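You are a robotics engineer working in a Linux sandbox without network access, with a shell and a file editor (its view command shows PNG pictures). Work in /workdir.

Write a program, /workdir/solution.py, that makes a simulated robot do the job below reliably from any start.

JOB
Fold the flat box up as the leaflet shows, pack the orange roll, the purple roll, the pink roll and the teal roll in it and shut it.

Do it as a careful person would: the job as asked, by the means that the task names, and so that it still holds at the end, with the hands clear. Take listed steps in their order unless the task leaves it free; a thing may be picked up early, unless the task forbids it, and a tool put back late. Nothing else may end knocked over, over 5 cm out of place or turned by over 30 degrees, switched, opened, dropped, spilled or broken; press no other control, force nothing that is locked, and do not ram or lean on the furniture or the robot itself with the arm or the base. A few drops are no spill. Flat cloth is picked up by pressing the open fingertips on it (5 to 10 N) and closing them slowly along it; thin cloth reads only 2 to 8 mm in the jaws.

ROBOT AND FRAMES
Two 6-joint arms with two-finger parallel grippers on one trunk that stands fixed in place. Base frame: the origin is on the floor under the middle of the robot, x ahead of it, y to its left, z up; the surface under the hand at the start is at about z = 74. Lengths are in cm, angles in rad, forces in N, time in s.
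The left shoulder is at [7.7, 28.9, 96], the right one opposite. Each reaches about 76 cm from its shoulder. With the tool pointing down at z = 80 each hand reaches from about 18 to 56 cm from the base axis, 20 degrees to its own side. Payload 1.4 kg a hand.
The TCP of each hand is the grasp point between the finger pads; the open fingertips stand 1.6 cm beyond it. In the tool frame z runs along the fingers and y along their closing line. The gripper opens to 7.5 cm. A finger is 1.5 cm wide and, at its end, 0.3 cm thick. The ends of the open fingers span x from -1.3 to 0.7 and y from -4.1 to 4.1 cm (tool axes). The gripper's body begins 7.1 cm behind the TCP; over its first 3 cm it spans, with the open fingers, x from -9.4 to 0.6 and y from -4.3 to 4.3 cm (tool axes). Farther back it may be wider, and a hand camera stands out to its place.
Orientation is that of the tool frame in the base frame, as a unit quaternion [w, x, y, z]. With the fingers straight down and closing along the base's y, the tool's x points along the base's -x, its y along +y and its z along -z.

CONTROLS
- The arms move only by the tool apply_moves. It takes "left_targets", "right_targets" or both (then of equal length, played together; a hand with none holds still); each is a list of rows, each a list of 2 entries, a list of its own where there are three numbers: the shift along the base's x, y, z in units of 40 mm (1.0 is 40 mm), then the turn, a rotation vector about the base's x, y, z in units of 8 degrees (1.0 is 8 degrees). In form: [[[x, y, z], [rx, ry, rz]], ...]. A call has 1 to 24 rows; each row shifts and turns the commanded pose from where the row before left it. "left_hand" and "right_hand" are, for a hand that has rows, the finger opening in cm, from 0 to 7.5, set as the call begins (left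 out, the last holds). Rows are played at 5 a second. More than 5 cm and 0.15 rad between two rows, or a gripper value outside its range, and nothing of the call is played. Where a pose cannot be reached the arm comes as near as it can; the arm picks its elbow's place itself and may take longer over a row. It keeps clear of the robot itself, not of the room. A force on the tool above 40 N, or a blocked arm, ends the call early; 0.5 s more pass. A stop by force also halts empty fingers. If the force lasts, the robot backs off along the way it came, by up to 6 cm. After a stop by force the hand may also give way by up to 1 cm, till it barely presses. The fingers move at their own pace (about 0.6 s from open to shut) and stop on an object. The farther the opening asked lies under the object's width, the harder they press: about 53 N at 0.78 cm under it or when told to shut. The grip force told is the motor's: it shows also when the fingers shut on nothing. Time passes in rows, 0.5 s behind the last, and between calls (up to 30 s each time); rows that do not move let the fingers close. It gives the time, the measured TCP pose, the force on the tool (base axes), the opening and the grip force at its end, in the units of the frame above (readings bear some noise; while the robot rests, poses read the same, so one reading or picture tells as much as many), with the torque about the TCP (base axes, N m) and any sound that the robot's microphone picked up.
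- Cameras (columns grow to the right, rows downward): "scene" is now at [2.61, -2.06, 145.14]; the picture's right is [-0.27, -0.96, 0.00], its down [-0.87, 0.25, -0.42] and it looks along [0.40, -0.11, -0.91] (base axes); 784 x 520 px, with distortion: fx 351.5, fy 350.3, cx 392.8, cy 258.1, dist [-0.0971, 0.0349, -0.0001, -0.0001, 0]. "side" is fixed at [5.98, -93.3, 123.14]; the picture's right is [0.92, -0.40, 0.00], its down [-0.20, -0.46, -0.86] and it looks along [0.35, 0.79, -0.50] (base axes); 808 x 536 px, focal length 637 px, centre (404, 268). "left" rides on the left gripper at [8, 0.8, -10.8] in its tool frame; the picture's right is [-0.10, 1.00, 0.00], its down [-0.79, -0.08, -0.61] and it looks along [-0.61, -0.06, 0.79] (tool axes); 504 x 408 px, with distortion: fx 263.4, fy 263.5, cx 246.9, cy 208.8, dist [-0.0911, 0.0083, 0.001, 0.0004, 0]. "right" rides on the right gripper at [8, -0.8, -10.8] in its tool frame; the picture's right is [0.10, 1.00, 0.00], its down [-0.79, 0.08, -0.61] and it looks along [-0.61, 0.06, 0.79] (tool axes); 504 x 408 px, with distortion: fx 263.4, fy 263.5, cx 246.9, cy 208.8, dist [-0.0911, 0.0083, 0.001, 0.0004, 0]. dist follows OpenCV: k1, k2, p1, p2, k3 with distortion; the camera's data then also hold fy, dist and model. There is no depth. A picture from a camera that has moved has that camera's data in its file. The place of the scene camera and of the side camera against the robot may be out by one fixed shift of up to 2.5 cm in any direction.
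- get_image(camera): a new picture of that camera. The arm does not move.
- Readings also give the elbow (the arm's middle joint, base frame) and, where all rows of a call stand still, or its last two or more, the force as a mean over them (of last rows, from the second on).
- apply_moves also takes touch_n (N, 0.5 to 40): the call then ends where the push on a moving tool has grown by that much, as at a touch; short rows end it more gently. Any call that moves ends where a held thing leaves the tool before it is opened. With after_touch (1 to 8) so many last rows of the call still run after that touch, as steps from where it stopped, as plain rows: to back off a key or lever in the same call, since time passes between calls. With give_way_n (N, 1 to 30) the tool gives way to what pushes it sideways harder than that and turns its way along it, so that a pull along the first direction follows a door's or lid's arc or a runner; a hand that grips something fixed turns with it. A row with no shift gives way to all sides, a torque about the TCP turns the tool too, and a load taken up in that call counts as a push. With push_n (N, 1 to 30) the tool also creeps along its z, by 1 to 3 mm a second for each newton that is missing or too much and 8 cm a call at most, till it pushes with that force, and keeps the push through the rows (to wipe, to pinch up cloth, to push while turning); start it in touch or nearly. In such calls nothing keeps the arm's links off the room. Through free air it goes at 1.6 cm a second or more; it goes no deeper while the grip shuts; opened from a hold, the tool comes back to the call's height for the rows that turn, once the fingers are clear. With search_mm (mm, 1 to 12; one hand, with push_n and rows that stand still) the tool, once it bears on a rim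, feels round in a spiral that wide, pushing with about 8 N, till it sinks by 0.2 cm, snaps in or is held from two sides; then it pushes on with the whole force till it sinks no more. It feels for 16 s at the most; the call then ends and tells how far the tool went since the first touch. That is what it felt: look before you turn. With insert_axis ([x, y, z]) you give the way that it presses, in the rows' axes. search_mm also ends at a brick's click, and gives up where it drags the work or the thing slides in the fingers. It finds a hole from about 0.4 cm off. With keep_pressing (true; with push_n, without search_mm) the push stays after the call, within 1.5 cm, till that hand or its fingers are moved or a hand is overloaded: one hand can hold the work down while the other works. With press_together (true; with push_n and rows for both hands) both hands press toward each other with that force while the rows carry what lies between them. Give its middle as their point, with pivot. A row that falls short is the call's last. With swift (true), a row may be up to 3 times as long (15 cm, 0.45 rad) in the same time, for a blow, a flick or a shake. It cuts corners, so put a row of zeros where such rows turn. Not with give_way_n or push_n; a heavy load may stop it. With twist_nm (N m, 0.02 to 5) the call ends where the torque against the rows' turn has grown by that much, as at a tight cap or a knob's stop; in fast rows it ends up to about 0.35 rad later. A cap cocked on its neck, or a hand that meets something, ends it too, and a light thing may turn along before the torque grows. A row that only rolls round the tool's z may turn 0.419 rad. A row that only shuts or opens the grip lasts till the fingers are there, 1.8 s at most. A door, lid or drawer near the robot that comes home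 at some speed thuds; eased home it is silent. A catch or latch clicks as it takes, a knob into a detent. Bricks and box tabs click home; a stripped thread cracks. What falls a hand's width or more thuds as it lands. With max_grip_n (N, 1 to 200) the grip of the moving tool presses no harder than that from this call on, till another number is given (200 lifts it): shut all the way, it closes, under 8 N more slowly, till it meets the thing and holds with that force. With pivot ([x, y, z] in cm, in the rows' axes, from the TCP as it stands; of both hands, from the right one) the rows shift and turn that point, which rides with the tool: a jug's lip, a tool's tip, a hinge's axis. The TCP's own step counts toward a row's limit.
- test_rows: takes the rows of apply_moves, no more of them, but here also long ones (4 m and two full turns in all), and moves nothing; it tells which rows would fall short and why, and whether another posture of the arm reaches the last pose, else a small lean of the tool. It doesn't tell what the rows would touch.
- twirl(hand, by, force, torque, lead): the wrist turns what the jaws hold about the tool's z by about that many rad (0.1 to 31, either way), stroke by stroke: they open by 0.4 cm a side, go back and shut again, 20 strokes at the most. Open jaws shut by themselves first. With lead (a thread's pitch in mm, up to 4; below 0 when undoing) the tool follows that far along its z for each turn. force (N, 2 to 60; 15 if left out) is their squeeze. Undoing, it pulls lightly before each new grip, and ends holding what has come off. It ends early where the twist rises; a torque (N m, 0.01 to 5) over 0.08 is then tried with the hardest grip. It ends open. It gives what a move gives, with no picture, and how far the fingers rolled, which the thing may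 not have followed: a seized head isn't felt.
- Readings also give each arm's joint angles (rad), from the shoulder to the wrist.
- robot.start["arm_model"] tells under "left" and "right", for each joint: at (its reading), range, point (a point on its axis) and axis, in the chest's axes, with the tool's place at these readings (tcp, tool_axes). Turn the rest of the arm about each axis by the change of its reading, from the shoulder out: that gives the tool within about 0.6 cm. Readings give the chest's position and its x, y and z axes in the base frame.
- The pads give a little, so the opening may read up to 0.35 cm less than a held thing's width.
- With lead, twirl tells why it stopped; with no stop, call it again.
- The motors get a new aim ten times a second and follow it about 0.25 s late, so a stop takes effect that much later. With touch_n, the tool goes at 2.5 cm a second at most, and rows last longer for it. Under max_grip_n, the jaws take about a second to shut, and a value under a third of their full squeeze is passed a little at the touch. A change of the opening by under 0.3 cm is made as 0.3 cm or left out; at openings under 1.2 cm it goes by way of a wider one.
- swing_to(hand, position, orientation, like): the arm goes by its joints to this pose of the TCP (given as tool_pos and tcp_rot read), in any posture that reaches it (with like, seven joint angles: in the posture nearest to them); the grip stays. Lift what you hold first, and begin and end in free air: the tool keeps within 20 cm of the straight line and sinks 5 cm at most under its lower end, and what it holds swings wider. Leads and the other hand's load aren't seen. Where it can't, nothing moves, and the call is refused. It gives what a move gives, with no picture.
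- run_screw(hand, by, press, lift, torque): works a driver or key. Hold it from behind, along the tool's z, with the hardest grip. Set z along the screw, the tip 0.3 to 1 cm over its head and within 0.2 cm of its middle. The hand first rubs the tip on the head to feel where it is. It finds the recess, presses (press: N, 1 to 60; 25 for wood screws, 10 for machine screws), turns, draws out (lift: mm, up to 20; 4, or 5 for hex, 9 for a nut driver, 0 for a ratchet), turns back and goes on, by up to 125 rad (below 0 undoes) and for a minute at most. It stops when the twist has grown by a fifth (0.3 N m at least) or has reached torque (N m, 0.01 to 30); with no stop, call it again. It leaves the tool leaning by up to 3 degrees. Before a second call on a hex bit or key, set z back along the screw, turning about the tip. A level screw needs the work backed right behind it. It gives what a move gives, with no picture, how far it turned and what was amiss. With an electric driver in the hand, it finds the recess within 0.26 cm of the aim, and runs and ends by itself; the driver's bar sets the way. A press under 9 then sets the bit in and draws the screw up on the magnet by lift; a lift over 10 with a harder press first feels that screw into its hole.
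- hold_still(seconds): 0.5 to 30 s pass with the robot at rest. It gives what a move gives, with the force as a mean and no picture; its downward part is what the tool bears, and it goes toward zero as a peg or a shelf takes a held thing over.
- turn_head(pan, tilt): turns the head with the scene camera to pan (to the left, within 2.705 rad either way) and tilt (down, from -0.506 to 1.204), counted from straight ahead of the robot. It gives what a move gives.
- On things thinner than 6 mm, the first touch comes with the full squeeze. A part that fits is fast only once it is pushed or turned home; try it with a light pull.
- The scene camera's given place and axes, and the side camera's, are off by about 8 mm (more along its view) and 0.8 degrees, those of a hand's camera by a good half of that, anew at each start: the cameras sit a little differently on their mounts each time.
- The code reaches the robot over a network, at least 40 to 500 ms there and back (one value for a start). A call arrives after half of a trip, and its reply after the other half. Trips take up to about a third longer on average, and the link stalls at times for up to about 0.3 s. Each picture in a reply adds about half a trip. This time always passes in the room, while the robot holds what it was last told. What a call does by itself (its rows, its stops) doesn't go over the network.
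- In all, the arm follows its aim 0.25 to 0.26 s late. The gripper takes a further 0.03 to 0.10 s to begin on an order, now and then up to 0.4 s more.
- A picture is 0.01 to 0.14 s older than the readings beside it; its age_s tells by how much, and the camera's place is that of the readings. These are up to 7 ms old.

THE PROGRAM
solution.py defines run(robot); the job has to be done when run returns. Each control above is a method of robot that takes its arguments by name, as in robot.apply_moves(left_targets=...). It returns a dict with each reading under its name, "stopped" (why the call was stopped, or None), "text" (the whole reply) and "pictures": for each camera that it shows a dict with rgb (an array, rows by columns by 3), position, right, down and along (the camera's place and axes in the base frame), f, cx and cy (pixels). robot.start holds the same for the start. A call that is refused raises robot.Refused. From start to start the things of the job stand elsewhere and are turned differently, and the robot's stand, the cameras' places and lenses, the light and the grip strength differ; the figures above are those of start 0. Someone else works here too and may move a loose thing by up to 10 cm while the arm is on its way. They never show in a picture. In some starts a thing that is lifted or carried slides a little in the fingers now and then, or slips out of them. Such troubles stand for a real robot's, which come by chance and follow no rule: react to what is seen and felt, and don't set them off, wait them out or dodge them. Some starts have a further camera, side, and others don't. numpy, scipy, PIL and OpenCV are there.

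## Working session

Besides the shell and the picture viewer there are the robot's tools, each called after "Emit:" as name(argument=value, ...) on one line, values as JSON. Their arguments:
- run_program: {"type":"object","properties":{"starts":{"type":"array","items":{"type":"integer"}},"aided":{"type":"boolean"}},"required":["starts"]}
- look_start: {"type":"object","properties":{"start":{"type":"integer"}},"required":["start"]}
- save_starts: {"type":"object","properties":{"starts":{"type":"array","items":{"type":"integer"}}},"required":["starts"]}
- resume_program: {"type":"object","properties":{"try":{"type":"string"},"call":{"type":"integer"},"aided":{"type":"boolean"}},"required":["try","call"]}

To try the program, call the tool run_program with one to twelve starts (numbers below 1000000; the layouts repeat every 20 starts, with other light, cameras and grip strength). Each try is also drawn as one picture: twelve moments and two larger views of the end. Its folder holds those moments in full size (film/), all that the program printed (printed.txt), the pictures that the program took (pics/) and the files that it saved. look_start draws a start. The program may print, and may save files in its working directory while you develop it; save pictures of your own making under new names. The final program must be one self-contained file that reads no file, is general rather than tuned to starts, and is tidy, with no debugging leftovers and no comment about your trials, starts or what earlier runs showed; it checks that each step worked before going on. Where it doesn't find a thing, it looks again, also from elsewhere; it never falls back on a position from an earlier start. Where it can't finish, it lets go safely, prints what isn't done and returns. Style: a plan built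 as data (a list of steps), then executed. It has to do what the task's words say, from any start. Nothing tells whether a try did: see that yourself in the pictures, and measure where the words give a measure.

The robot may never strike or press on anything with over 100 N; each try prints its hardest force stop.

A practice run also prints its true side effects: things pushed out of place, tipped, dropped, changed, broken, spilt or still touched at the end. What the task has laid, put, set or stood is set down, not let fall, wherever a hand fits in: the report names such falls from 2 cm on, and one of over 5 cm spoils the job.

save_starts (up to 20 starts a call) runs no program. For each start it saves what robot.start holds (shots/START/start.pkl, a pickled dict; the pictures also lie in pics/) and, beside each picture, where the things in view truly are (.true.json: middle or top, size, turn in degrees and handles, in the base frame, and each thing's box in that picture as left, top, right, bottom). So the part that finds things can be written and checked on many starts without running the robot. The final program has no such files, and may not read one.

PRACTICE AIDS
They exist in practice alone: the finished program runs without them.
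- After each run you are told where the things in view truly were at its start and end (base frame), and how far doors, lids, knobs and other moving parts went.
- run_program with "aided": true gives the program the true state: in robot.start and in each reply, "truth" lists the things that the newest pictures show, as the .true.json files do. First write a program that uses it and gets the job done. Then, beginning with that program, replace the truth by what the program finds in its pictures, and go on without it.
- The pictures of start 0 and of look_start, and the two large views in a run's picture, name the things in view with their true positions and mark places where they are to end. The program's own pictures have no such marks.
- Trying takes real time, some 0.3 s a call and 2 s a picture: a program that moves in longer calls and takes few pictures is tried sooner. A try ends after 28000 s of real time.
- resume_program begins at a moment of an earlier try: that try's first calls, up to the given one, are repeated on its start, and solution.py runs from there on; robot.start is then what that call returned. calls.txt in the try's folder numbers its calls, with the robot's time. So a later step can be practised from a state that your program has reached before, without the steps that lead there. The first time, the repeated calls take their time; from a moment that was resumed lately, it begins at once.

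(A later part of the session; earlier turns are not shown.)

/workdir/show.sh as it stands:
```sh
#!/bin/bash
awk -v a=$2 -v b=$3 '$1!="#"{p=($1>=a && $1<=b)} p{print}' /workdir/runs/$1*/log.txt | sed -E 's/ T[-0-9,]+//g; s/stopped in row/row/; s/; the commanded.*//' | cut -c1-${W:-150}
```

Emit:
run_program(starts=[11,4,16,12,7,8], aided=true)

```text
start 11: the program ran to its end; ended at 966 s after 538 calls; force stops 0; side effects: none; picture: runs/108_start11/film.png
truly, at the start (base frame, cm): flat box middle [40.1, -27.1, 74.1], turned -180.0 degrees; orange roll middle [41.1, 8.8, 75.5], turned -144.0 degrees; flat box inside top [40.1, -27.3, 74.3], turned -180.0 degrees; purple roll middle [40.4, 0.2, 75.5], turned -109.0 degrees; pink roll middle [49.6, 8.2, 75.5], turned -74.0 degrees; teal roll middle [49.0, -0.4, 75.5], turned -39.0 degrees; flat box right side middle [29.9, -27.1, 74.1], turned to 0.0 degrees (shut 90.0, open 0.0); flat box right front ear middle [30.0, -16.4, 74.1], turned to 0.0 degrees (shut 90.0, open 0.0); flat box front wall middle [40.1, -16.5, 74.1], turned to -0.0 degrees (shut 90.0, open 0.0); flat box wall top middle [40.1, -14.2, 74.1], turned to 0.0 degrees (shut 90.0, open 0.0); flat box inner wall middle [40.1, -11.9, 74.1], turned to 0.0 degrees (shut 90.0, open 0.0); label roll tray middle [45.0, 4.2, 74.6], turned -94.0 degrees; flat box right back ear middle [30.0, -37.6, 74.1], turned to 0.0 degrees (shut 90.0, open 0.0); flat box back wall middle [40.1, -37.7, 74.1], turned to -0.0 degrees (shut 90.0, open 0.0); flat box left side middle [50.2, -27.1, 74.1], turned to 0.0 degrees (shut 90.0, open 0.0); flat box left front ear middle [50.1, -16.3, 74.1], turned to 0.0 degrees (shut 90.0, open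 0.0)
truly, at the end (base frame, cm): flat box middle [46.5, -25.3, 74.2], turned 167.0 degrees; orange roll middle [41.1, 8.8, 75.5], turned -144.0 degrees; flat box inside top [46.5, -25.4, 74.3], turned 167.0 degrees; purple roll middle [40.4, 0.2, 75.5], turned -109.0 degrees; pink roll middle [49.6, 8.2, 75.5], turned -74.0 degrees; teal roll middle [49.0, -0.4, 75.5], turned -39.0 degrees; flat box right side middle [38.4, -23.4, 76.1], turned to 85.2 degrees (shut 90.0, open 0.0); flat box right front ear middle [40.6, -12.9, 76.1], turned to -5.3 degrees (shut 90.0, open 0.0); flat box front wall middle [48.9, -14.9, 74.2], turned to 0.1 degrees (shut 90.0, open 0.0); flat box right back ear middle [35.9, -33.6, 76.1], turned to -5.4 degrees (shut 90.0, open 0.0); flat box wall top middle [49.4, -12.7, 74.2], turned to -0.0 degrees (shut 90.0, open 0.0); flat box inner wall middle [49.9, -10.5, 74.2], turned to 0.0 degrees (shut 90.0, open 0.0); flat box back wall middle [44.2, -35.6, 74.2], turned to 0.0 degrees (shut 90.0, open 0.0); flat box left side middle [54.7, -27.1, 76.1], turned to 82.6 degrees (shut 90.0, open 0.0); flat box left front ear middle [57.1, -16.7, 76.1], turned to -0.3 degrees (shut 90.0, open 0.0); flat box left back ear middle [52.4, -37.4, 76.1], turned to -0.6 degrees (shut 90.0, open 0.0)
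truly, parts that move: flat box right side turns from 90 (shut) to 0 (open) degrees: 0 at the start, -0.1 to 146.2 on the way, 85.2 at the end; flat box right front ear turns from 90 (shut) to 0 (open) degrees: 0 at the start, -22.5 to 0.3 on the way, -5.3 at the end; flat box front wall turns from 90 (shut) to 0 (open) degrees: -0 at the start, -0 to 0.5 on the way, 0.1 at the end; flat box wall top turns from 90 (shut) to 0 (open) degrees: 0 at the start, 0 to 0 on the way, -0 at the end; flat box inner wall turns from 90 (shut) to 0 (open) degrees: 0 at the start, 0 to 0 on the way, 0 at the end; flat box right back ear turns from 90 (shut) to 0 (open) degrees: 0 at the start, -22.8 to 1.4 on the way, -5.4 at the end; flat box back wall turns from 90 (shut) to 0 (open) degrees: -0 at the start, -0.7 to 1.5 on the way, 0 at the end; flat box left side turns from 90 (shut) to 0 (open) degrees: 0 at the start, 0 to 143.6 on the way, 82.6 at the end

start 4: the program ran to its end; ended at 904 s after 460 calls; force stops 1, the hardest at 40 N; side effects: none; picture: runs/108_start4/film.png
truly, at the start (base frame, cm): flat box middle [32.6, -15.0, 74.1], turned -157.0 degrees; orange roll middle [31.0, 20.2, 75.5], turned -141.0 degrees; flat box inside top [32.6, -15.2, 74.3], turned -157.0 degrees; purple roll middle [30.8, 11.6, 75.5], turned -106.0 degrees; pink roll middle [39.6, 20.1, 75.5], turned -71.0 degrees; teal roll middle [39.4, 11.5, 75.5], turned -36.0 degrees; label roll tray middle [35.2, 15.8, 74.6], turned -91.0 degrees; flat box inner wall middle [26.6, -1.1, 74.1], turned to 0.0 degrees (shut 90.0, open 0.0); flat box front wall middle [28.4, -5.3, 74.1], turned to -0.0 degrees (shut 90.0, open 0.0); flat box wall top middle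 [27.5, -3.1, 74.1], turned to 0.0 degrees (shut 90.0, open 0.0); flat box right front ear middle [19.1, -9.1, 74.1], turned to 0.0 degrees (shut 90.0, open 0.0); flat box left front ear middle [37.7, -1.2, 74.1], turned to 0.0 degrees (shut 90.0, open 0.0); flat box right side middle [23.3, -19.0, 74.1], turned to 0.0 degrees (shut 90.0, open 0.0); flat box left side middle [41.9, -11.1, 74.1], turned to 0.0 degrees (shut 90.0, open 0.0); flat box back wall middle [36.7, -24.8, 74.1], turned to -0.0 degrees (shut 90.0, open 0.0); flat box right back ear middle [27.4, -28.7, 74.1], turned to 0.0 degrees (shut 90.0, open 0.0)
truly, at the end (base frame, cm): flat box middle [44.1, -19.6, 74.2], turned 176.0 degrees; orange roll middle [31.0, 20.2, 75.5], turned -141.0 degrees; flat box inside top [44.0, -19.8, 74.3], turned 176.0 degrees; purple roll middle [30.8, 11.6, 75.5], turned -106.0 degrees; pink roll middle [39.6, 20.1, 75.5], turned -71.0 degrees; teal roll middle [39.4, 11.5, 75.5], turned -36.0 degrees; flat box right side middle [35.7, -19.1, 76.1], turned to 85.0 degrees (shut 90.0, open 0.0); flat box right front ear middle [36.2, -8.4, 76.1], turned to -6.1 degrees (shut 90.0, open 0.0); flat box right back ear middle [34.8, -29.6, 76.1], turned to -6.3 degrees (shut 90.0, open 0.0); flat box front wall middle [44.8, -9.0, 74.2], turned to 0.7 degrees (shut 90.0, open 0.0); flat box back wall middle [43.3, -30.2, 74.2], turned to 0.0 degrees (shut 90.0, open 0.0); flat box left side middle [52.3, -20.2, 76.1], turned to 85.9 degrees (shut 90.0, open 0.0); flat box wall top middle [44.9, -6.8, 74.2], turned to 0.6 degrees (shut 90.0, open 0.0); flat box inner wall middle [45.1, -4.5, 74.3], turned to 0.2 degrees (shut 90.0, open 0.0); flat box left front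 ear middle [53.4, -9.5, 76.1], turned to -7.8 degrees (shut 90.0, open 0.0); flat box left back ear middle [51.9, -30.7, 76.1], turned to -7.9 degrees (shut 90.0, open 0.0)
truly, parts that move: flat box inner wall turns from 90 (shut) to 0 (open) degrees: 0 at the start, 0 to 0.2 on the way, 0.2 at the end; flat box front wall turns from 90 (shut) to 0 (open) degrees: -0 at the start, -0 to 2.5 on the way, 0.7 at the end; flat box wall top turns from 90 (shut) to 0 (open) degrees: 0 at the start, -0.1 to 0.6 on the way, 0.6 at the end; flat box right front ear turns from 90 (shut) to 0 (open) degrees: 0 at the start, -24.3 to 1.3 on the way, -6.1 at the end; flat box left front ear turns from 90 (shut) to 0 (open) degrees: 0 at the start, -26.8 to 0 on the way, -7.8 at the end; flat box right side turns from 90 (shut) to 0 (open) degrees: 0 at the start, 0 to 147.2 on the way, 85 at the end; flat box left side turns from 90 (shut) to 0 (open) degrees: 0 at the start, 0 to 147.8 on the way, 85.9 at the end; flat box back wall turns from 90 (shut) to 0 (open) degrees: -0 at the start, -1.4 to 1.1 on the way, 0 at the end
Trying to fold the near side up: the fingers missed the near side

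start 16: the program ran to its end; ended at 678 s after 371 calls; force stops 0; side effects: none; picture: runs/108_start16/film.png
truly, at the start (base frame, cm): flat box middle [33.8, -32.7, 74.1], turned -175.0 degrees; orange roll middle [35.7, 11.8, 75.5], turned -140.0 degrees; flat box inside top [33.9, -32.8, 74.3], turned -175.0 degrees; purple roll middle [35.7, 3.2, 75.5], turned -105.0 degrees; pink roll middle [44.3, 11.8, 75.5], turned -70.0 degrees; teal roll middle [44.3, 3.2, 75.5], turned -35.0 degrees; flat box front wall middle [32.8, -22.1, 74.1], turned to -0.0 degrees (shut 90.0, open 0.0); flat box left front ear middle [42.9, -21.0, 74.1], turned to 0.0 degrees (shut 90.0, open 0.0); flat box wall top middle [32.6, -19.8, 74.1], turned to 0.0 degrees (shut 90.0, open 0.0); flat box inner wall middle [32.4, -17.6, 74.1], turned to 0.0 degrees (shut 90.0, open 0.0); flat box left side middle [43.9, -31.7, 74.1], turned to 0.0 degrees (shut 90.0, open 0.0); door lever middle [8.9, 57.2, 102.1], turned to -0.0 degrees (shut 0.0, open 40.0); flat box right front ear middle [22.8, -22.9, 74.1], turned to 0.0 degrees (shut 90.0, open 0.0); flat box right side middle [23.8, -33.6, 74.1], turned to 0.0 degrees (shut 90.0, open 0.0); flat box back wall middle [34.8, -43.3, 74.1], turned to -0.0 degrees (shut 90.0, open 0.0); flat box left back ear middle [44.9, -42.2, 74.1], turned to 0.0 degrees (shut 90.0, open 0.0)
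truly, at the end (base frame, cm): flat box middle [39.0, -22.3, 74.2], turned 173.0 degrees; orange roll middle [35.7, 11.8, 75.5], turned -140.0 degrees; flat box inside top [39.0, -22.5, 74.3], turned 173.0 degrees; purple roll middle [35.7, 3.2, 75.5], turned -105.0 degrees; pink roll middle [44.3, 11.8, 75.5], turned -70.0 degrees; teal roll middle [44.3, 3.2, 75.5], turned -35.0 degrees; flat box right side middle [30.7, -21.3, 76.1], turned to 85.3 degrees (shut 90.0, open 0.0); flat box right front ear middle [31.8, -10.6, 76.1], turned to -6.3 degrees (shut 90.0, open 0.0); flat box right back ear middle [29.2, -31.7, 76.1], turned to -6.4 degrees (shut 90.0, open 0.0); flat box front wall middle [40.3, -11.8, 74.2], turned to 0.1 degrees (shut 90.0, open 0.0); flat box wall top middle [40.6, -9.5, 74.2], turned to -0.0 degrees (shut 90.0, open 0.0); flat box back wall middle [37.7, -32.9, 74.2], turned to 0.0 degrees (shut 90.0, open 0.0); flat box inner wall middle [40.8, -7.3, 74.2], turned to -0.0 degrees (shut 90.0, open 0.0); flat box left side middle [47.2, -23.3, 76.1], turned to 86.6 degrees (shut 90.0, open 0.0); flat box left front ear middle [48.8, -12.7, 76.1], turned to -8.4 degrees (shut 90.0, open 0.0); flat box left back ear middle [46.2, -33.8, 76.1], turned to -8.6 degrees (shut 90.0, open 0.0)
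truly, parts that move: flat box front wall turns from 90 (shut) to 0 (open) degrees: -0 at the start, -0 to 0.9 on the way, 0.1 at the end; flat box left front ear turns from 90 (shut) to 0 (open) degrees: 0 at the start, -27.8 to 0 on the way, -8.4 at the end; flat box wall top turns from 90 (shut) to 0 (open) degrees: 0 at the start, 0 to 0 on the way, -0 at the end; flat box inner wall turns from 90 (shut) to 0 (open) degrees: 0 at the start, 0 to 0 on the way, -0 at the end; flat box left side turns from 90 (shut) to 0 (open) degrees: 0 at the start, 0 to 148.4 on the way, 86.6 at the end; door lever turns from 0 (shut) to 40 (open) degrees: -0 at the start, -0 to -0 on the way, -0 at the end; flat box right front ear turns from 90 (shut) to 0 (open) degrees: 0 at the start, -23.7 to 0.9 on the way, -6.3 at the end; flat box right side turns from 90 (shut) to 0 (open) degrees: 0 at the start, 0 to 147.1 on the way, 85.3 at the end

start 12: the program ran to its end; ended at 578 s after 326 calls; force stops 0; side effects: none; picture: runs/108_start12/film.png
truly, at the start (base frame, cm): flat box middle [36.2, -30.8, 74.1], turned -175.0 degrees; orange roll middle [36.2, 13.1, 75.5], turned -144.0 degrees; flat box inside top [36.2, -30.9, 74.3], turned -175.0 degrees; purple roll middle [35.6, 4.5, 75.5], turned -109.0 degrees; pink roll middle [44.8, 12.5, 75.5], turned -74.0 degrees; teal roll middle [44.1, 3.9, 75.5], turned -39.0 degrees; flat box front wall middle [35.4, -20.2, 74.1], turned to -0.0 degrees (shut 90.0, open 0.0); flat box wall top middle [35.2, -17.9, 74.1], turned to 0.0 degrees (shut 90.0, open 0.0); flat box inner wall middle [35.0, -15.7, 74.1], turned to 0.0 degrees (shut 90.0, open 0.0); flat box left front ear middle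 [45.4, -19.2, 74.1], turned to 0.0 degrees (shut 90.0, open 0.0); flat box left side middle [46.3, -30.0, 74.1], turned to 0.0 degrees (shut 90.0, open 0.0); flat box right front ear middle [25.3, -20.9, 74.1], turned to 0.0 degrees (shut 90.0, open 0.0); flat box right side middle [26.1, -31.6, 74.1], turned to 0.0 degrees (shut 90.0, open 0.0); label roll tray middle [40.2, 8.5, 74.6], turned -94.0 degrees; flat box back wall middle [37.1, -41.4, 74.1], turned to -0.0 degrees (shut 90.0, open 0.0); flat box left back ear middle [47.1, -40.5, 74.1], turned to 0.0 degrees (shut 90.0, open 0.0)
truly, at the end (base frame, cm): flat box middle [40.7, -22.5, 74.2], turned 170.0 degrees; orange roll middle [36.2, 13.1, 75.5], turned -144.0 degrees; flat box inside top [40.6, -22.7, 74.3], turned 170.0 degrees; purple roll middle [35.6, 4.5, 75.5], turned -109.0 degrees; pink roll middle [44.8, 12.5, 75.5], turned -74.0 degrees; teal roll middle [44.1, 3.9, 75.5], turned -39.0 degrees; flat box right side middle [32.5, -21.0, 76.1], turned to 85.1 degrees (shut 90.0, open 0.0); flat box right front ear middle [34.2, -10.4, 76.1], turned to -6.3 degrees (shut 90.0, open 0.0); flat box right back ear middle [30.3, -31.3, 76.1], turned to -6.5 degrees (shut 90.0, open 0.0); flat box front wall middle [42.6, -12.0, 74.2], turned to 0.0 degrees (shut 90.0, open 0.0); flat box wall top middle [43.0, -9.8, 74.2], turned to -0.0 degrees (shut 90.0, open 0.0); flat box back wall middle [38.7, -32.9, 74.2], turned to 0.0 degrees (shut 90.0, open 0.0); flat box inner wall middle [43.4, -7.6, 74.2], turned to -0.0 degrees (shut 90.0, open 0.0); flat box left side middle [48.8, -24.0, 76.1], turned to 86.6 degrees (shut 90.0, open 0.0); flat box left front ear middle [51.1, -13.5, 76.1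], turned to -8.6 degrees (shut 90.0, open 0.0); flat box left back ear middle [47.2, -34.4, 76.1], turned to -8.8 degrees (shut 90.0, open 0.0)
truly, parts that move: flat box front wall turns from 90 (shut) to 0 (open) degrees: -0 at the start, -0 to 0.5 on the way, 0 at the end; flat box wall top turns from 90 (shut) to 0 (open) degrees: 0 at the start, 0 to 0.1 on the way, -0 at the end; flat box inner wall turns from 90 (shut) to 0 (open) degrees: 0 at the start, 0 to 0.1 on the way, -0 at the end; flat box left front ear turns from 90 (shut) to 0 (open) degrees: 0 at the start, -28.1 to 0 on the way, -8.6 at the end; flat box left side turns from 90 (shut) to 0 (open) degrees: 0 at the start, 0 to 148.6 on the way, 86.6 at the end; flat box right front ear turns from 90 (shut) to 0 (open) degrees: 0 at the start, -25.2 to 0.7 on the way, -6.3 at the end; flat box right side turns from 90 (shut) to 0 (open) degrees: 0 at the start, 0 to 147.6 on the way, 85.1 at the end; flat box back wall turns from 90 (shut) to 0 (open) degrees: -0 at the start, -1 to 0.5 on the way, 0 at the end

start 7: the program ran to its end; ended at 976 s after 486 calls; force stops 1, the hardest at 40 N; side effects: none; picture: runs/108_start7/film.png
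truly, at the start (base frame, cm): flat box middle [26.1, -20.5, 74.1], turned -171.0 degrees; orange roll middle [26.5, 20.3, 75.5], turned -146.0 degrees; flat box inside top [26.1, -20.6, 74.3], turned -171.0 degrees; purple roll middle [25.6, 11.8, 75.5], turned -111.0 degrees; pink roll middle [35.0, 19.4, 75.5], turned -76.0 degrees; teal roll middle [34.1, 10.8, 75.5], turned -41.0 degrees; label roll tray middle [30.3, 15.6, 74.6], turned -96.0 degrees; flat box wall top middle [24.1, -7.7, 74.1], turned to 0.0 degrees (shut 90.0, open 0.0); flat box inner wall middle [23.7, -5.5, 74.1], turned to 0.0 degrees (shut 90.0, open 0.0); flat box front wall middle [24.4, -10.0, 74.1], turned to -0.0 degrees (shut 90.0, open 0.0); flat box left front ear middle [34.4, -8.3, 74.1], turned to 0.0 degrees (shut 90.0, open 0.0); flat box right front ear middle [14.4, -11.4, 74.1], turned to 0.0 degrees (shut 90.0, open 0.0); flat box left side middle [36.1, -18.9, 74.1], turned to 0.0 degrees (shut 90.0, open 0.0); flat box right side middle [16.1, -22.1, 74.1], turned to 0.0 degrees (shut 90.0, open 0.0); flat box back wall middle [27.8, -31.0, 74.1], turned to -0.0 degrees (shut 90.0, open 0.0); flat box left back ear middle [37.7, -29.3, 74.1], turned to 0.0 degrees (shut 90.0, open 0.0)
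truly, at the end (base frame, cm): flat box middle [43.0, -19.8, 74.2], turned 168.0 degrees; orange roll middle [26.5, 20.3, 75.5], turned -146.0 degrees; flat box inside top [42.9, -20.0, 74.3], turned 168.0 degrees; purple roll middle [25.6, 11.8, 75.5], turned -111.0 degrees; pink roll middle [35.0, 19.4, 75.5], turned -76.0 degrees; teal roll middle [34.1, 10.8, 75.5], turned -41.0 degrees; flat box right side middle [34.9, -18.1, 76.1], turned to 86.5 degrees (shut 90.0, open 0.0); flat box right front ear middle [36.8, -7.5, 76.1], turned to -8.5 degrees (shut 90.0, open 0.0); flat box right back ear middle [32.3, -28.3, 76.1], turned to -8.6 degrees (shut 90.0, open 0.0); flat box front wall middle [45.2, -9.4, 74.2], turned to 0.1 degrees (shut 90.0, open 0.0); flat box wall top middle [45.7, -7.2, 74.2], turned to -0.1 degrees (shut 90.0, open 0.0); flat box back wall middle [40.7, -30.2, 74.1], turned to -0.0 degrees (shut 90.0, open 0.0); flat box inner wall middle [46.2, -5.0, 74.2], turned to 0.0 degrees (shut 90.0, open 0.0); flat box left side middle [51.1, -21.6, 76.1], turned to 84.3 degrees (shut 90.0, open 0.0); flat box left front ear middle [53.6, -11.1, 76.1], turned to -5.0 degrees (shut 90.0, open 0.0); flat box right lid wing middle [29.6, -38.4, 74.2], turned to 0.5 degrees (shut 90.0, open 0.0)
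truly, parts that move: flat box wall top turns from 90 (shut) to 0 (open) degrees: 0 at the start, -0.1 to 0 on the way, -0.1 at the end; flat box inner wall turns from 90 (shut) to 0 (open) degrees: 0 at the start, 0 to 0.1 on the way, 0 at the end; flat box front wall turns from 90 (shut) to 0 (open) degrees: -0 at the start, -0 to 0.5 on the way, 0.1 at the end; flat box left front ear turns from 90 (shut) to 0 (open) degrees: 0 at the start, -26.2 to 0 on the way, -5 at the end; flat box right front ear turns from 90 (shut) to 0 (open) degrees: 0 at the start, -26.7 to 0.1 on the way, -8.5 at the end; flat box left side turns from 90 (shut) to 0 (open) degrees: 0 at the start, 0 to 147.7 on the way, 84.3 at the end; flat box right side turns from 90 (shut) to 0 (open) degrees: 0 at the start, 0 to 147.5 on the way, 86.5 at the end; flat box back wall turns from 90 (shut) to 0 (open) degrees: -0 at the start, -0.1 to 1.7 on the way, -0 at the end
Trying to fold the far side up: the fingers missed the far side
Trying to fold the near side up: the fingers missed the near side

start 8: the program ran to its end; ended at 1103 s after 519 calls; force stops 0; side effects: none; picture: runs/108_start8/film.png
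truly, at the start (base frame, cm): flat box middle [42.6, -22.8, 74.1], turned -175.0 degrees; orange roll middle [34.6, 7.6, 75.5], turned -133.0 degrees; flat box inside top [42.7, -22.9, 74.3], turned -175.0 degrees; purple roll middle [35.7, -0.9, 75.5], turned -98.0 degrees; pink roll middle [43.1, 8.7, 75.5], turned -63.0 degrees; teal roll middle [44.2, 0.1, 75.5], turned -28.0 degrees; flat box right side middle [32.6, -23.6, 74.1], turned to 0.0 degrees (shut 90.0, open 0.0); flat box right front ear middle [31.7, -12.8, 74.1], turned to 0.0 degrees (shut 90.0, open 0.0); door lever middle [8.9, 52.2, 102.1], turned to -0.0 degrees (shut 0.0, open 40.0); flat box right back ear middle [33.4, -34.1, 74.1], turned to 0.0 degrees (shut 90.0, open 0.0); flat box front wall middle [41.8, -12.2, 74.1], turned to -0.0 degrees (shut 90.0, open 0.0); flat box back wall middle [43.5, -33.3, 74.1], turned to -0.0 degrees (shut 90.0, open 0.0); flat box wall top middle [41.6, -9.9, 74.1], turned to 0.0 degrees (shut 90.0, open 0.0); flat box inner wall middle [41.4, -7.6, 74.1], turned to 0.0 degrees (shut 90.0, open 0.0); flat box left side middle [52.7, -21.9, 74.1], turned to 0.0 degrees (shut 90.0, open 0.0); flat box right lid wing middle [35.2, -44.4, 74.1], turned to 0.0 degrees (shut 90.0, open 0.0)
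truly, at the end (base frame, cm): flat box middle [48.6, -24.6, 74.2], turned 177.0 degrees; orange roll middle [34.6, 7.6, 75.5], turned -133.0 degrees; flat box inside top [48.6, -24.7, 74.3], turned 177.0 degrees; purple roll middle [35.7, -0.9, 75.5], turned -98.0 degrees; pink roll middle [43.1, 8.7, 75.5], turned -63.0 degrees; teal roll middle [44.2, 0.1, 75.5], turned -28.0 degrees; flat box right side middle [40.3, -24.2, 76.1], turned to 85.7 degrees (shut 90.0, open 0.0); flat box right front ear middle [40.6, -13.4, 76.1], turned to -5.9 degrees (shut 90.0, open 0.0); flat box right back ear middle [39.5, -34.7, 76.1], turned to -6.1 degrees (shut 90.0, open 0.0); flat box front wall middle [49.1, -14.0, 74.2], turned to 0.4 degrees (shut 90.0, open 0.0); flat box wall top middle [49.2, -11.7, 74.2], turned to 1.0 degrees (shut 90.0, open 0.0); flat box inner wall middle [49.3, -9.4, 74.3], turned to 0.7 degrees (shut 90.0, open 0.0); flat box back wall middle [48.0, -35.2, 74.1], turned to -0.0 degrees (shut 90.0, open 0.0); flat box left side middle [56.9, -25.0, 76.1], turned to 85.2 degrees (shut 90.0, open 0.0); flat box left front ear middle [57.4, -14.3, 76.1], turned to 0.9 degrees (shut 90.0, open 0.0); flat box left back ear middle [56.5, -35.5, 76.1], turned to -4.6 degrees (shut 90.0, open 0.0)
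truly, parts that move: flat box right side turns from 90 (shut) to 0 (open) degrees: 0 at the start, 0 to 146.6 on the way, 85.7 at the end; flat box right front ear turns from 90 (shut) to 0 (open) degrees: 0 at the start, -23.5 to 1.4 on the way, -5.9 at the end; door lever turns from 0 (shut) to 40 (open) degrees: -0 at the start, -0 to -0 on the way, -0 at the end; flat box right back ear turns from 90 (shut) to 0 (open) degrees: 0 at the start, -23.8 to 0.7 on the way, -6.1 at the end; flat box front wall turns from 90 (shut) to 0 (open) degrees: -0 at the start, -0 to 2.8 on the way, 0.4 at the end; flat box back wall turns from 90 (shut) to 0 (open) degrees: -0 at the start, -1.6 to 0.2 on the way, -0 at the end; flat box wall top turns from 90 (shut) to 0 (open) degrees: 0 at the start, 0 to 1.2 on the way, 1 at the end; flat box inner wall turns from 90 (shut) to 0 (open) degrees: 0 at the start, 0 to 0.8 on the way, 0.7 at the end
Trying to fold the near side up: the right arm cannot reach there
```

```bash
cd /workdir; for s in 11 4 16 12 7 8; do echo "--- $s"; sed -n '/== 4/,$p' runs/108_start$s/notes.txt | grep -v -E "^(thumb|brace|ear|KEY|TEXT)" | sed -E 's/^(FOLD [^|]*)\|.*/\1/; s/^FOLD (..) [0-9>]+ est ([0-9]+) rest ([-0-9]+) (S[0-9]+) /F\2,\3,\4/; s/^curl .*right/curl/; s/ (ffe|fbe|nfe|nbe)[-0-9/]+//g; s/^room \[[^]]*\]/room/; s/^slide.*/slide/' | cut -c1-90 | tr '\n' ';' | sed 's/==/\n==/g'; echo; done
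```

```text
--- 11

== 4 fold the far side up call 29;F1,3,S25;F5,6,S20;F7,5,S8;F8,6,S10;F10,6,S6;F12,12,S18;F16,19,S8;curl 0 0 -1 -15.0 55.0 1.1;220 measured 0.7 fs74/71 B36,-27,3 d1.7,0.6,2.4;250 measured 0.8 fs82/80 B36,-27,3 d1.5,0.5,1.8;279 measured 0.9 B35,-27,4 d1.7,0.6,2.0;309 measured 0.9 B34,-27,4 d1.5,0.6,1.9;309 done 433s cpu 39 B34,-27,4 d1.5,0.6,1.9;
== 5 fold the near side up call 309;room 0 1 [ 37.5 -24.   -5. ];slide;F0,0,S25;F0,-0,S20;F1,0,S20;F1,2,S25;F18,19,S13;curl 0 0 -1 -15.0 50.0 1.3;452 measured 1.1 ns71/68 B40,-24,-7 d2.0,1.0,1.6;481 measured 1.2 ns81/78 B43,-24,-9 d1.8,1.1,2.0;509 measured 1.2 B45,-25,-12 d1.8,1.1,1.8;538 measured 1.2 ns85/83 B46,-25,-13 d1.7,1.2,1.8;538 done 365s cpu 60 B46,-25,-13 d1.7,1.2,1.8;
== 6 fold the far back ear in call 538;
--- 4

== 4 fold the far side up call 29;F5,4,S25;F7,6,S8;STOP 86 stopped in row 1 (right hand): the arm was blocked (hand on something outside); th;F8,6,S10;F14,14,S6;curl 1.5 10 1 -15.0 55.0 1.0;136 measured 0.7 fs74/72 B31,-16,24 d-0.1,-0.3,-1.2;165 measured 0.8 fs81/80 B29,-17,26 d0.0,-0.3,-0.1;194 measured 0.9 fs85/82 B28,-17,25 d0.2,-0.1,-1.1;222 measured 0.8 B28,-18,25 d0.3,-0.1,-1.0;222 done 317s cpu 37 B28,-18,25 d0.3,-0.1,-1.0;
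== 5 fold the near side up call 222;room 0 1 [ 37.5 -18.   -5. ];slide;STOP 268 stopped in row 1 (right hand): the force on the tool passed its limit at 40 N (th;F5,8,S25;F21,23,S8;curl 0 0 1 -10.0 45.0 1.4;STOP 301 stopped in row 4 (right hand): the held thing left the tool; the commanded pose i;FAILED the fingers missed the near side;304 failed ns22/2 B39,-18,2 d1.9,-0.3,3.2;F9,31,S8;F11,32,S10;F13,39,S6;F14,39,S18;curl 0 -10 -1 -25.0 40.0 1.1;408 measured 1.1 ns65/63 B43,-20,-3 d0.4,-0.2,-0.5;434 measured 1.2 ns82/79 B43,-20,-3 d-0.3,-0.4,-0.3;460 measured 1.1 ns85/91 B44,-20,-4 d0.5,-0.3,-0.9;460 done 443s cpu 75 B44,-20,-4 d0.5,-0.3,-0.9;
== 6 fold the far back ear in call 460;
--- 16

== 4 fold the far side up call 29;F1,4,S25;F5,5,S20;F23,22,S8;curl 1.5 10 1 -15.0 55.0 1.6;114 measured 0.8 fs74/71 B33,-33,7 d0.7,-0.1,0.6;142 measured 0.9 fs82/79 B33,-34,7 d0.9,-0.4,0.1;168 measured 0.8 fs86/83 B32,-34,7 d1.0,-0.1,0.5;194 measured 0.9 B32,-34,7 d1.0,-0.4,0.0;194 done 257s cpu 36 B32,-34,7 d1.0,-0.4,0.0;
== 5 fold the near side up call 194;room 0 1 [ 37.5 -20.   -5. ];slide;F5,8,S25;F19,26,S8;curl -3 0 1 -10.0 50.0 1.3;288 measured 1.1 ns64/61 B37,-22,-5 d1.0,0.0,0.3;316 measured 1.2 ns82/80 B38,-22,-5 d0.7,0.0,0.9;344 measured 1.2 ns84/82 B38,-22,-6 d0.6,0.0,0.8;371 measured 1.2 B39,-22,-7 d0.6,0.1,0.5;371 done 336s cpu 60 B39,-22,-7 d0.6,0.1,0.5;
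== 6 fold the far back ear in call 371;
--- 12

== 4 fold the far side up call 28;F5,7,S25;F19,23,S8;curl 1.5 10 1 -15.0 60.0 1.3;99 measured 0.8 fs75/73 B34,-32,6 d0.4,-0.2,-0.1;125 measured 0.8 fs83/80 B34,-32,6 d0.9,-0.2,-0.2;151 measured 0.9 fs85/83 B34,-32,5 d0.8,-0.2,-0.9;177 measured 0.9 B33,-32,5 d0.9,-0.2,-0.6;177 done 235s cpu 38 B33,-32,5 d0.9,-0.2,-0.6;
== 5 fold the near side up call 177;room 0 1 [ 37.5 -20.   -5. ];slide;F5,8,S25;F22,25,S8;curl 0 -20 1 -15.0 50.0 1.5;STOP 255 stopped in row 4 (right hand): the held thing left the tool; the commanded pose i;271 measured 1.1 ns72/69 B39,-22,-7 d0.6,-0.1,0.3;299 measured 1.1 ns82/81 B40,-22,-10 d0.2,0.1,-0.4;326 measured 1.1 ns85/83 B41,-22,-10 d0.3,0.1,0.5;326 done 269s cpu 45 B41,-22,-10 d0.3,0.1,0.5;
== 6 fold the far back ear in call 326;
--- 7

== 4 fold the far side up call 34;room 0 1 [ 37.5 -18.   -5. ];slide;F1,4,S25;F15,12,S20;curl 0 -10 -1 -10.0 60.0 1.0;FAILED the fingers missed the far side;125 failed fs11/2 B32,-18,-1 d-1.8,-0.1,0.8;F13,19,S8;F14,26,S10;curl 0 0 -1 -20.0 50.0 1.0;202 measured 0.7 fs71/67 B28,-17,3 d0.1,-0.6,-0.1;232 measured 0.8 fs82/80 B28,-17,3 d0.0,-0.1,0.2;260 measured 1.0 fs85/84 B27,-18,3 d-0.1,-0.3,-0.4;260 done 395s cpu 51 B27,-18,3 d-0.1,-0.3,-0.4;
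== 5 fold the near side up call 260;room 0 1 [ 37.5 -18.   -5. ];slide;F5,8,S25;F20,22,S8;curl -3 0 -1 -5.0 50.0 1.4;STOP 344 stopped in row 2 (right hand): the force on the tool passed its limit at 40 N (th;FAILED the fingers missed the near side;347 failed ns17/2 B37,-18,-3 d0.7,-0.1,1.8;F16,34,S8;curl -1.5 0 -1 -5.0 50.0 1.1;STOP 389 stopped in row 4 (right hand): the held thing left the tool; the commanded pose i;402 measured 1.1 ns71/68 B37,-18,-4 d0.4,0.0,0.5;429 measured 1.2 ns82/80 B39,-19,-6 d0.1,-0.1,0.3;456 measured 1.2 ns85/83 B41,-19,-9 d0.1,-0.2,0.5;486 measured 1.1 B43,-20,-12 d0.2,0.0,0.8;486 done 426s cpu 81 B43,-20,-12 d0.2,0.0,0.8;
== 6 fold the far back ear in call 486;
--- 8

== 4 fold the far side up call 29;room 0.78 0.97 [ 39. -24.   0.];slide;F0,0,S25;F0,-0,S20;F9,8,S20;F10,13,S8;F12,16,S10;F14,18,S6;F16,18,S18;curl 1.5 20 1 -20.0 55.0 1.1;236 measured 0.7 fs74/73 B33,-25,5 d1.2,0.6,0.4;265 measured 0.9 fs82/80 B33,-25,5 d1.5,0.5,0.6;292 measured 0.9 B32,-25,5 d1.6,0.5,0.1;321 measured 0.9 fs86/85 B31,-25,6 d1.5,0.4,0.0;321 done 517s cpu 50 B31,-25,6 d1.5,0.4,0.0;
== 5 fold the near side up call 321;room 0 1 [ 39. -24.   0.];slide;F5,7,S25;F16,25,S8;curl 0 -20 1 -15.0 50.0 1.2;FAILED the right arm cannot reach there;407 failed ns102/16 B44,-24,-3 d4.2,0.1,-1.3;curl 0 -30 -1 -25.0 45.0 1.2;435 measured 1.1 ns68/76 B44,-24,-5 d1.8,0.4,0.3;463 measured 1.2 ns80/77 B47,-24,-7 d1.7,0.7,0.8;490 measured 1.2 ns84/81 B47,-25,-5 d1.5,0.5,0.2;519 measured 1.2 B49,-25,-3 d1.8,0.9,0.6;519 done 431s cpu 94 B49,-25,-3 d1.8,0.9,0.6;
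== 6 fold the far back ear in call 519;
```

```bash
cd /workdir && ./show.sh 108_start4 293 304; echo; ./show.sh 108_start7 114 125; echo; ./show.sh 108_start7 336 347; echo; ./show.sh 108_start8 386 407
```

```text
293 bear:1058 R3 e-0.8,0.4,0.1 r1,1,-1 F2,2,2 o5.0g0 |  B37.3,-18.1,-1.0
294 rise:820 R5 e0.3,0.2,-0.3 r0,-1,0 F-1,0,-1 o5.0g0 | 
# FOLD ns 5>48 est 21 rest 23 S8 | -1:8 o6.6 g7 F4,19 c-4 | 3:13 o6.6 g6 F4,25 | 7:19 o6.4 g12 F5,27 | 11:26 o6.3 g7 F5,26 | 15:32 o5.9 g6 F3,26 b-0.2
# curl ['near side'] right 0 0 1 -10.0 45.0 1.4
295 travel:885 R13 e0.2,0.2,-0.2 r1,0,0 F3,1,0 o6.0g0 | 
# look right 118/128 -0.9,-0.2,-0.1 -0.2,0.3,1.6 [74]
297 take_edge:1259 R6 e-0.1,0.0,-0.2 r0,0,0 F-3,-1,1 o4.2g0 | 
298 land:810 R5 e0.0,0.2,-0.1 r0,0,0 F0,0,1 o4.2g0 | 
299 land:816 R2 e0.1,0.2,-0.1 r0,0,0 F1,1,2 o4.2g0 | 
300 land:816 R2 e0.0,0.2,0.0 r0,0,0 F0,0,6 o4.2g0 | 
# STOP 301 row 4 (right hand): the held thing left the tool
301 take_edge:1269 R4 e0.1,1.0,0.2 r2,0,0 F0,1,1 o1.5g0 | ns30 B38.5,-18.1,-3.0
302 take_edge:1269 R3 e-0.8,0.0,-0.5 r0,2,0 F0,1,3 o1.5g0 | ns19 B38.1,-18.5,-2.0
303 take_edge:1269 R4 e-1.1,-0.2,-0.7 r-1,3,0 F-1,0,-2 o0.0g42 | ns22 B39.2,-18.2,2.0
304 take_edge:1269 R4 e-1.3,-0.1,-0.9 r0,3,0 F-2,0,-2 o0.0g42 | 
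# FAILED the fingers missed the near side
# 304 failed ns22/2 B39,-18,2 d1.9,-0.3,3.2

114 travel:885 R21 e-0.2,0.3,0.1 r0,0,0 F-6,-2,0 o6.0g0 | 
# look right 126/140 1.3,-0.1,-0.2 -0.1,-0.9,-1.3 [75]
116 take_edge:1259 R6 e0.2,0.1,-0.2 r0,0,0 F5,2,-1 o4.2g0 | 
117 settle:806 R2 e0.0,0.1,-0.2 r0,0,0 F5,2,-1 o4.2g0 | 
118 land:810 R4 e-0.3,-0.1,0.1 r0,0,0 F1,1,0 o4.2g0 | 
119 land:816 R2 e-0.1,-0.1,0.4 r0,0,0 F0,1,1 o4.2g0 | 
120 land:816 R2 e-0.2,0.0,0.4 r0,0,0 F1,0,2 o4.2g0 | 
121 land:816 R2 e-0.3,-0.1,0.6 r0,0,0 F-1,-1,4 o4.2g0 | 
122 land:816 R2 e-0.3,-0.1,0.9 r0,0,0 F-1,0,5 o4.2g0 | 
123 take_edge:1269 R6 e0.4,0.5,-0.7 r1,-1,0 F-1,-1,-1 o1.4g0 | fs15 B33.6,-17.8,-1.0
124 take_edge:1269 R5 e0.3,0.6,-1.5 r1,-1,0 F4,2,-1 o0.0g42 | fs11 B32.1,-18.0,-1.0
125 take_edge:1269 R5 e0.7,0.8,-1.7 r2,-1,0 F4,2,-2 o0.0g42 | 
# FAILED the fingers missed the far side
# 125 failed fs11/2 B32,-18,-1 d-1.8,-0.1,0.8

336 travel:885 R10 e-0.1,0.1,0.2 r0,0,0 F0,0,2 o6.0g0 | 
# look right 158/189 -0.9,0.4,0.0 -0.1,0.2,1.5 [101]
338 take_edge:1259 R6 e-0.1,0.0,0.1 r0,0,0 F0,1,1 o4.8g0 | 
339 land:810 R5 e-0.2,0.1,0.1 r0,0,0 F-1,1,2 o4.8g0 | 
340 land:816 R2 e-0.2,0.1,0.2 r0,0,0 F0,1,2 o4.8g0 | 
341 land:816 R2 e0.0,0.2,0.2 r0,-1,0 F0,2,2 o4.8g0 | 
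342 land:816 R2 e-0.2,0.1,0.2 r0,0,0 F0,2,2 o4.8g0 | 
343 land:816 R2 e-0.1,0.1,0.4 r0,0,0 F-1,-2,11 o4.8g0 | 
# STOP 344 row 2 (right hand): the force on the tool passed its limit at 40 N (the readings are from after the
344 take_edge:1269 R5 e0.9,0.8,-0.8 r2,-2,0 F-1,0,0 o2.9g0 |  B38.3,-17.0,-5.0
345 take_edge:1269 R5 e-0.8,-0.6,-0.5 r-2,2,0 F2,1,-1 o1.7g0 | ns19 B36.9,-17.5,-3.0
346 take_edge:1269 R5 e-2.3,-1.3,-1.1 r-3,5,0 F0,1,-2 o0.0g43 | ns17 B37.4,-17.6,-3.0
347 take_edge:1269 R5 e-2.0,-1.1,-0.9 r-3,4,0 F-2,1,0 o0.0g43 | 
# FAILED the fingers missed the near side
# 347 failed ns17/2 B37,-18,-3 d0.7,-0.1,1.8

386 bear:1058 R1 e0.6,0.6,-0.1 r1,-1,0 F-6,1,22 o5.5g9 | ns28
387 bear:1058 R2 e0.3,0.5,-0.1 r1,0,0 F-5,0,23 o5.2g10 | ns35
388 bear:1058 R2 e0.0,0.6,0.0 r1,1,0 F-5,2,22 o4.8g8 | ns42
389 bear:1058 R2 e-0.3,0.5,0.1 r0,1,0 F-6,1,24 o4.4g5 d7/0.25/0.31 | ns48 B41.2,-23.4,-2.0
390 bear:1058 R2 e-0.5,0.5,0.2 r0,1,0 F-6,0,24 o4.3g0 d9/0.32/0.37 | ns56
391 bear:1058 R4 e0.1,0.8,-0.1 r2,0,0 F2,2,10 o4.8g0 | ns25
392 bear:1058 R3 e0.0,0.8,0.0 r1,0,-1 F2,2,2 o4.9g0 | 
393 rise:820 R5 e0.8,0.5,-0.3 r1,-2,0 F0,-1,-2 o4.9g0 | 
# FOLD ns 5>40 est 16 rest 25 S8 | -1:7 o6.2 g6 F1,16 c-2 | 3:14 o5.9 g11 F4,20 | 7:22 o5.8 g7 F6,21 | 12:28 o5.5 g9 F6,22 | 17:35 o5.2 g10 F5,23 | 22
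# curl ['near side'] right 0 -20 1 -15.0 50.0 1.2
394 travel:885 R18 e0.2,0.2,0.1 r0,0,0 F3,1,0 o6.0g0 | 
# look right 124/136 -1.2,-0.3,-0.1 -0.2,0.2,2.2 [71]
396 take_edge:1259 R6 e0.2,0.2,0.1 r0,0,0 F-2,0,2 o3.9g0 | 
397 settle:806 R2 e0.6,0.0,0.2 r0,-1,-1 F0,0,0 o3.6g0 | 
398 settle:806 R2 e-0.1,-0.2,-0.1 r0,0,-1 F1,1,0 o3.6g0 | 
399 settle:806 R2 e-0.2,0.0,-0.1 r0,1,0 F0,0,-3 o3.6g0 | 
400 land:810 R5 e-0.4,0.1,0.0 r0,1,0 F-2,1,1 o3.6g0 | 
401 land:816 R2 e-0.3,0.1,0.2 r0,1,0 F-3,0,9 o3.6g0 | 
402 take_edge:1269 R5 e-0.6,0.0,-0.4 r0,1,0 F1,2,0 o1.4g5 | ns34 B40.8,-23.6,-2.0
403 take_edge:1269 R4 e-0.9,0.0,-0.5 r0,2,0 F-1,1,-1 o0.7g18 | ns55 B40.7,-23.8,-3.0
404 take_edge:1269 R4 e-1.9,0.0,-0.8 r0,4,0 F-4,1,1 o0.7g17 | ns56 B40.7,-23.8,-3.0,0.2
405 steer:1281 R4 e0.0,-0.1,-0.5 r0,-1,0 F-3,1,2 o0.7g16 | ns68 B42.8,-24.0,-3.0,0.3
406 steer:1281 R4 e1.0,0.0,-0.6 r0,-2,0 F-2,1,3 o0.7g15 | ns85 B43.8,-23.9,-3.0
407 steer:1281 R4 e1.1,0.0,-0.3 r0,-3,0 F-2,1,6 o0.6g13 | ns102
# FAILED the right arm cannot reach there
# 407 failed ns102/16 B44,-24,-3 d4.2,0.1,-1.3
```

```bash
cd /workdir && ./show.sh 108_start12 80 90; ./show.sh 108_start12 252 260;  ./show.sh 108_start16 266 276; ./show.sh 108_start8 414 426
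```

```text
80 land:810 R5 e-0.2,0.0,0.1 r0,0,0 F0,0,0 o3.7g0 | 
81 land:816 R2 e-0.1,0.0,0.3 r0,0,0 F1,0,0 o3.7g0 | 
82 land:816 R2 e0.0,0.0,0.4 r0,0,0 F3,0,4 o3.7g0 | 
83 land:816 R2 e-0.1,0.0,0.7 r0,0,0 F1,0,4 o3.6g0 | 
84 land:816 R2 e-0.1,0.0,1.0 r0,0,0 F1,0,6 o3.6g0 | 
85 take_edge:1269 R6 e0.1,-0.3,-0.4 r0,0,0 F0,0,1 o1.5g8 | fs36
86 take_edge:1269 R4 e-0.2,-0.4,-0.1 r-1,0,0 F2,-1,2 o0.2g57 | fs73 B34.3,-31.5,7.0
87 take_edge:1269 R4 e0.7,-0.4,-0.7 r-1,-2,0 F4,0,0 o0.2g57 | fs75
88 steer:1281 R4 e-1.4,-0.2,-0.8 r-1,3,0 F2,0,1 o0.2g57 | fs89 B32.1,-31.6,6.0
89 steer:1281 R4 e-1.5,-0.2,-0.7 r-1,4,-1 F1,0,5 o0.2g57 | fs108 B31.9,-31.5,7.0
90 steer:1281 R4 e-1.1,-0.1,-0.6 r-1,3,0 F-2,0,9 o0.2g57 | fs128 B32.4,-31.6,7.0
252 land:810 R5 e0.0,-0.1,-0.1 r0,0,0 F-1,1,2 o3.9g0 | 
253 land:816 R2 e0.1,0.1,0.1 r0,0,0 F-1,1,5 o3.9g0 | 
254 land:816 R2 e0.2,0.1,0.4 r0,0,0 F-3,-1,14 o3.9g0 | 
# STOP 255 row 4 (right hand): the held thing left the tool
255 take_edge:1269 R5 e-0.3,0.0,-0.4 r0,1,1 F0,1,-1 o1.4g6 | ns35
256 take_edge:1269 R3 e-0.6,-0.2,-0.4 r0,1,0 F1,1,0 o1.4g5 |  B39.0,-21.5,-7.0
257 take_edge:1269 R4 e0.4,-0.1,0.1 r0,-1,0 F0,1,3 o0.2g57 | ns73
258 take_edge:1269 R4 e-0.6,-0.2,-0.3 r0,1,0 F-1,0,0 o0.2g57 | ns74
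259 steer:1281 R4 e0.2,-0.2,-0.4 r-1,-1,0 F-2,0,1 o0.2g57 | ns89 B39.6,-21.5,-7.0
260 steer:1281 R4 e0.3,-0.2,-0.3 r-1,-1,0 F-3,-1,4 o0.2g57 | ns106
267 take_edge:1259 R6 e-0.5,-0.1,-0.2 r0,1,0 F-1,1,2 o4.1g0 | 
268 settle:806 R2 e0.2,0.4,0.1 r1,0,0 F-2,-1,0 o4.1g0 | 
269 settle:806 R2 e-0.3,0.1,-0.1 r0,0,0 F0,0,2 o4.1g0 | 
270 settle:806 R2 e0.0,0.2,0.0 r0,0,0 F-1,0,0 o4.1g0 | 
271 settle:806 R2 e-0.5,-0.5,-0.3 r0,1,0 F-1,1,1 o4.1g0 | 
272 land:810 R5 e-0.3,-0.3,0.0 r0,0,0 F-1,0,2 o4.1g0 | 
273 land:816 R2 e-0.2,-0.3,0.1 r0,0,0 F-1,1,1 o4.1g0 | 
274 land:816 R2 e-0.1,-0.3,0.1 r0,0,0 F0,2,2 o4.1g0 | 
275 land:816 R2 e-0.1,-0.3,0.3 r0,0,0 F-2,0,7 o4.1g0 | 
276 take_edge:1269 R5 e-0.4,-0.3,-0.4 r0,1,0 F1,0,-2 o1.6g6 | ns40 B37.4,-21.6,-4.0
415 take_edge:1259 R5 e0.4,0.1,0.3 r0,-1,0 F-1,0,2 o3.0g0 | 
416 settle:806 R2 e0.4,0.1,0.0 r0,0,0 F-1,0,3 o3.0g0 | 
417 settle:806 R2 e-0.3,0.1,-0.2 r0,0,0 F0,0,2 o3.0g0 | ns50
418 settle:806 R2 e0.3,0.0,0.0 r0,-1,0 F0,1,0 o3.0g0 | 
419 settle:806 R2 e-0.5,0.2,-0.2 r0,1,0 F1,-1,-2 o3.0g0 | ns47
420 land:810 R5 e-0.3,0.3,0.5 r2,0,0 F-4,-3,8 o3.0g0 | 
421 take_edge:1269 R5 e0.3,-0.3,-0.4 r0,1,-1 F1,-1,0 o0.2g57 | ns67 fw2 bw-1 B44.1,-24.7,-7.0,0.3
422 take_edge:1269 R4 e-0.7,-0.4,-1.0 r-1,3,-1 F0,0,-1 o0.2g56 | ns69 B43.6,-24.8,-7.0,0.4
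423 take_edge:1269 R4 e-1.3,-0.4,-1.4 r-1,4,-1 F-1,-1,-3 o0.2g56 | ns70 fw3 B43.6,-24.9,-7.0,0.6
424 steer:1281 R4 e0.1,-0.9,-1.1 r-2,0,0 F-2,-1,2 o0.2g57 | ns81 nfe0 wt1 B45.5,-25.5,-5.0,1.1
425 steer:1281 R4 e0.8,-0.9,-1.2 r-2,-2,1 F-3,0,1 o0.2g56 | ns96 B46.6,-25.3,-4.0,1.0
426 steer:1281 R4 e1.3,-0.8,-1.6 r-1,-5,1 F-2,1,2 o0.2g56 | ns113 nfe-1 B47.4,-25.1,-3.0,0.6
```

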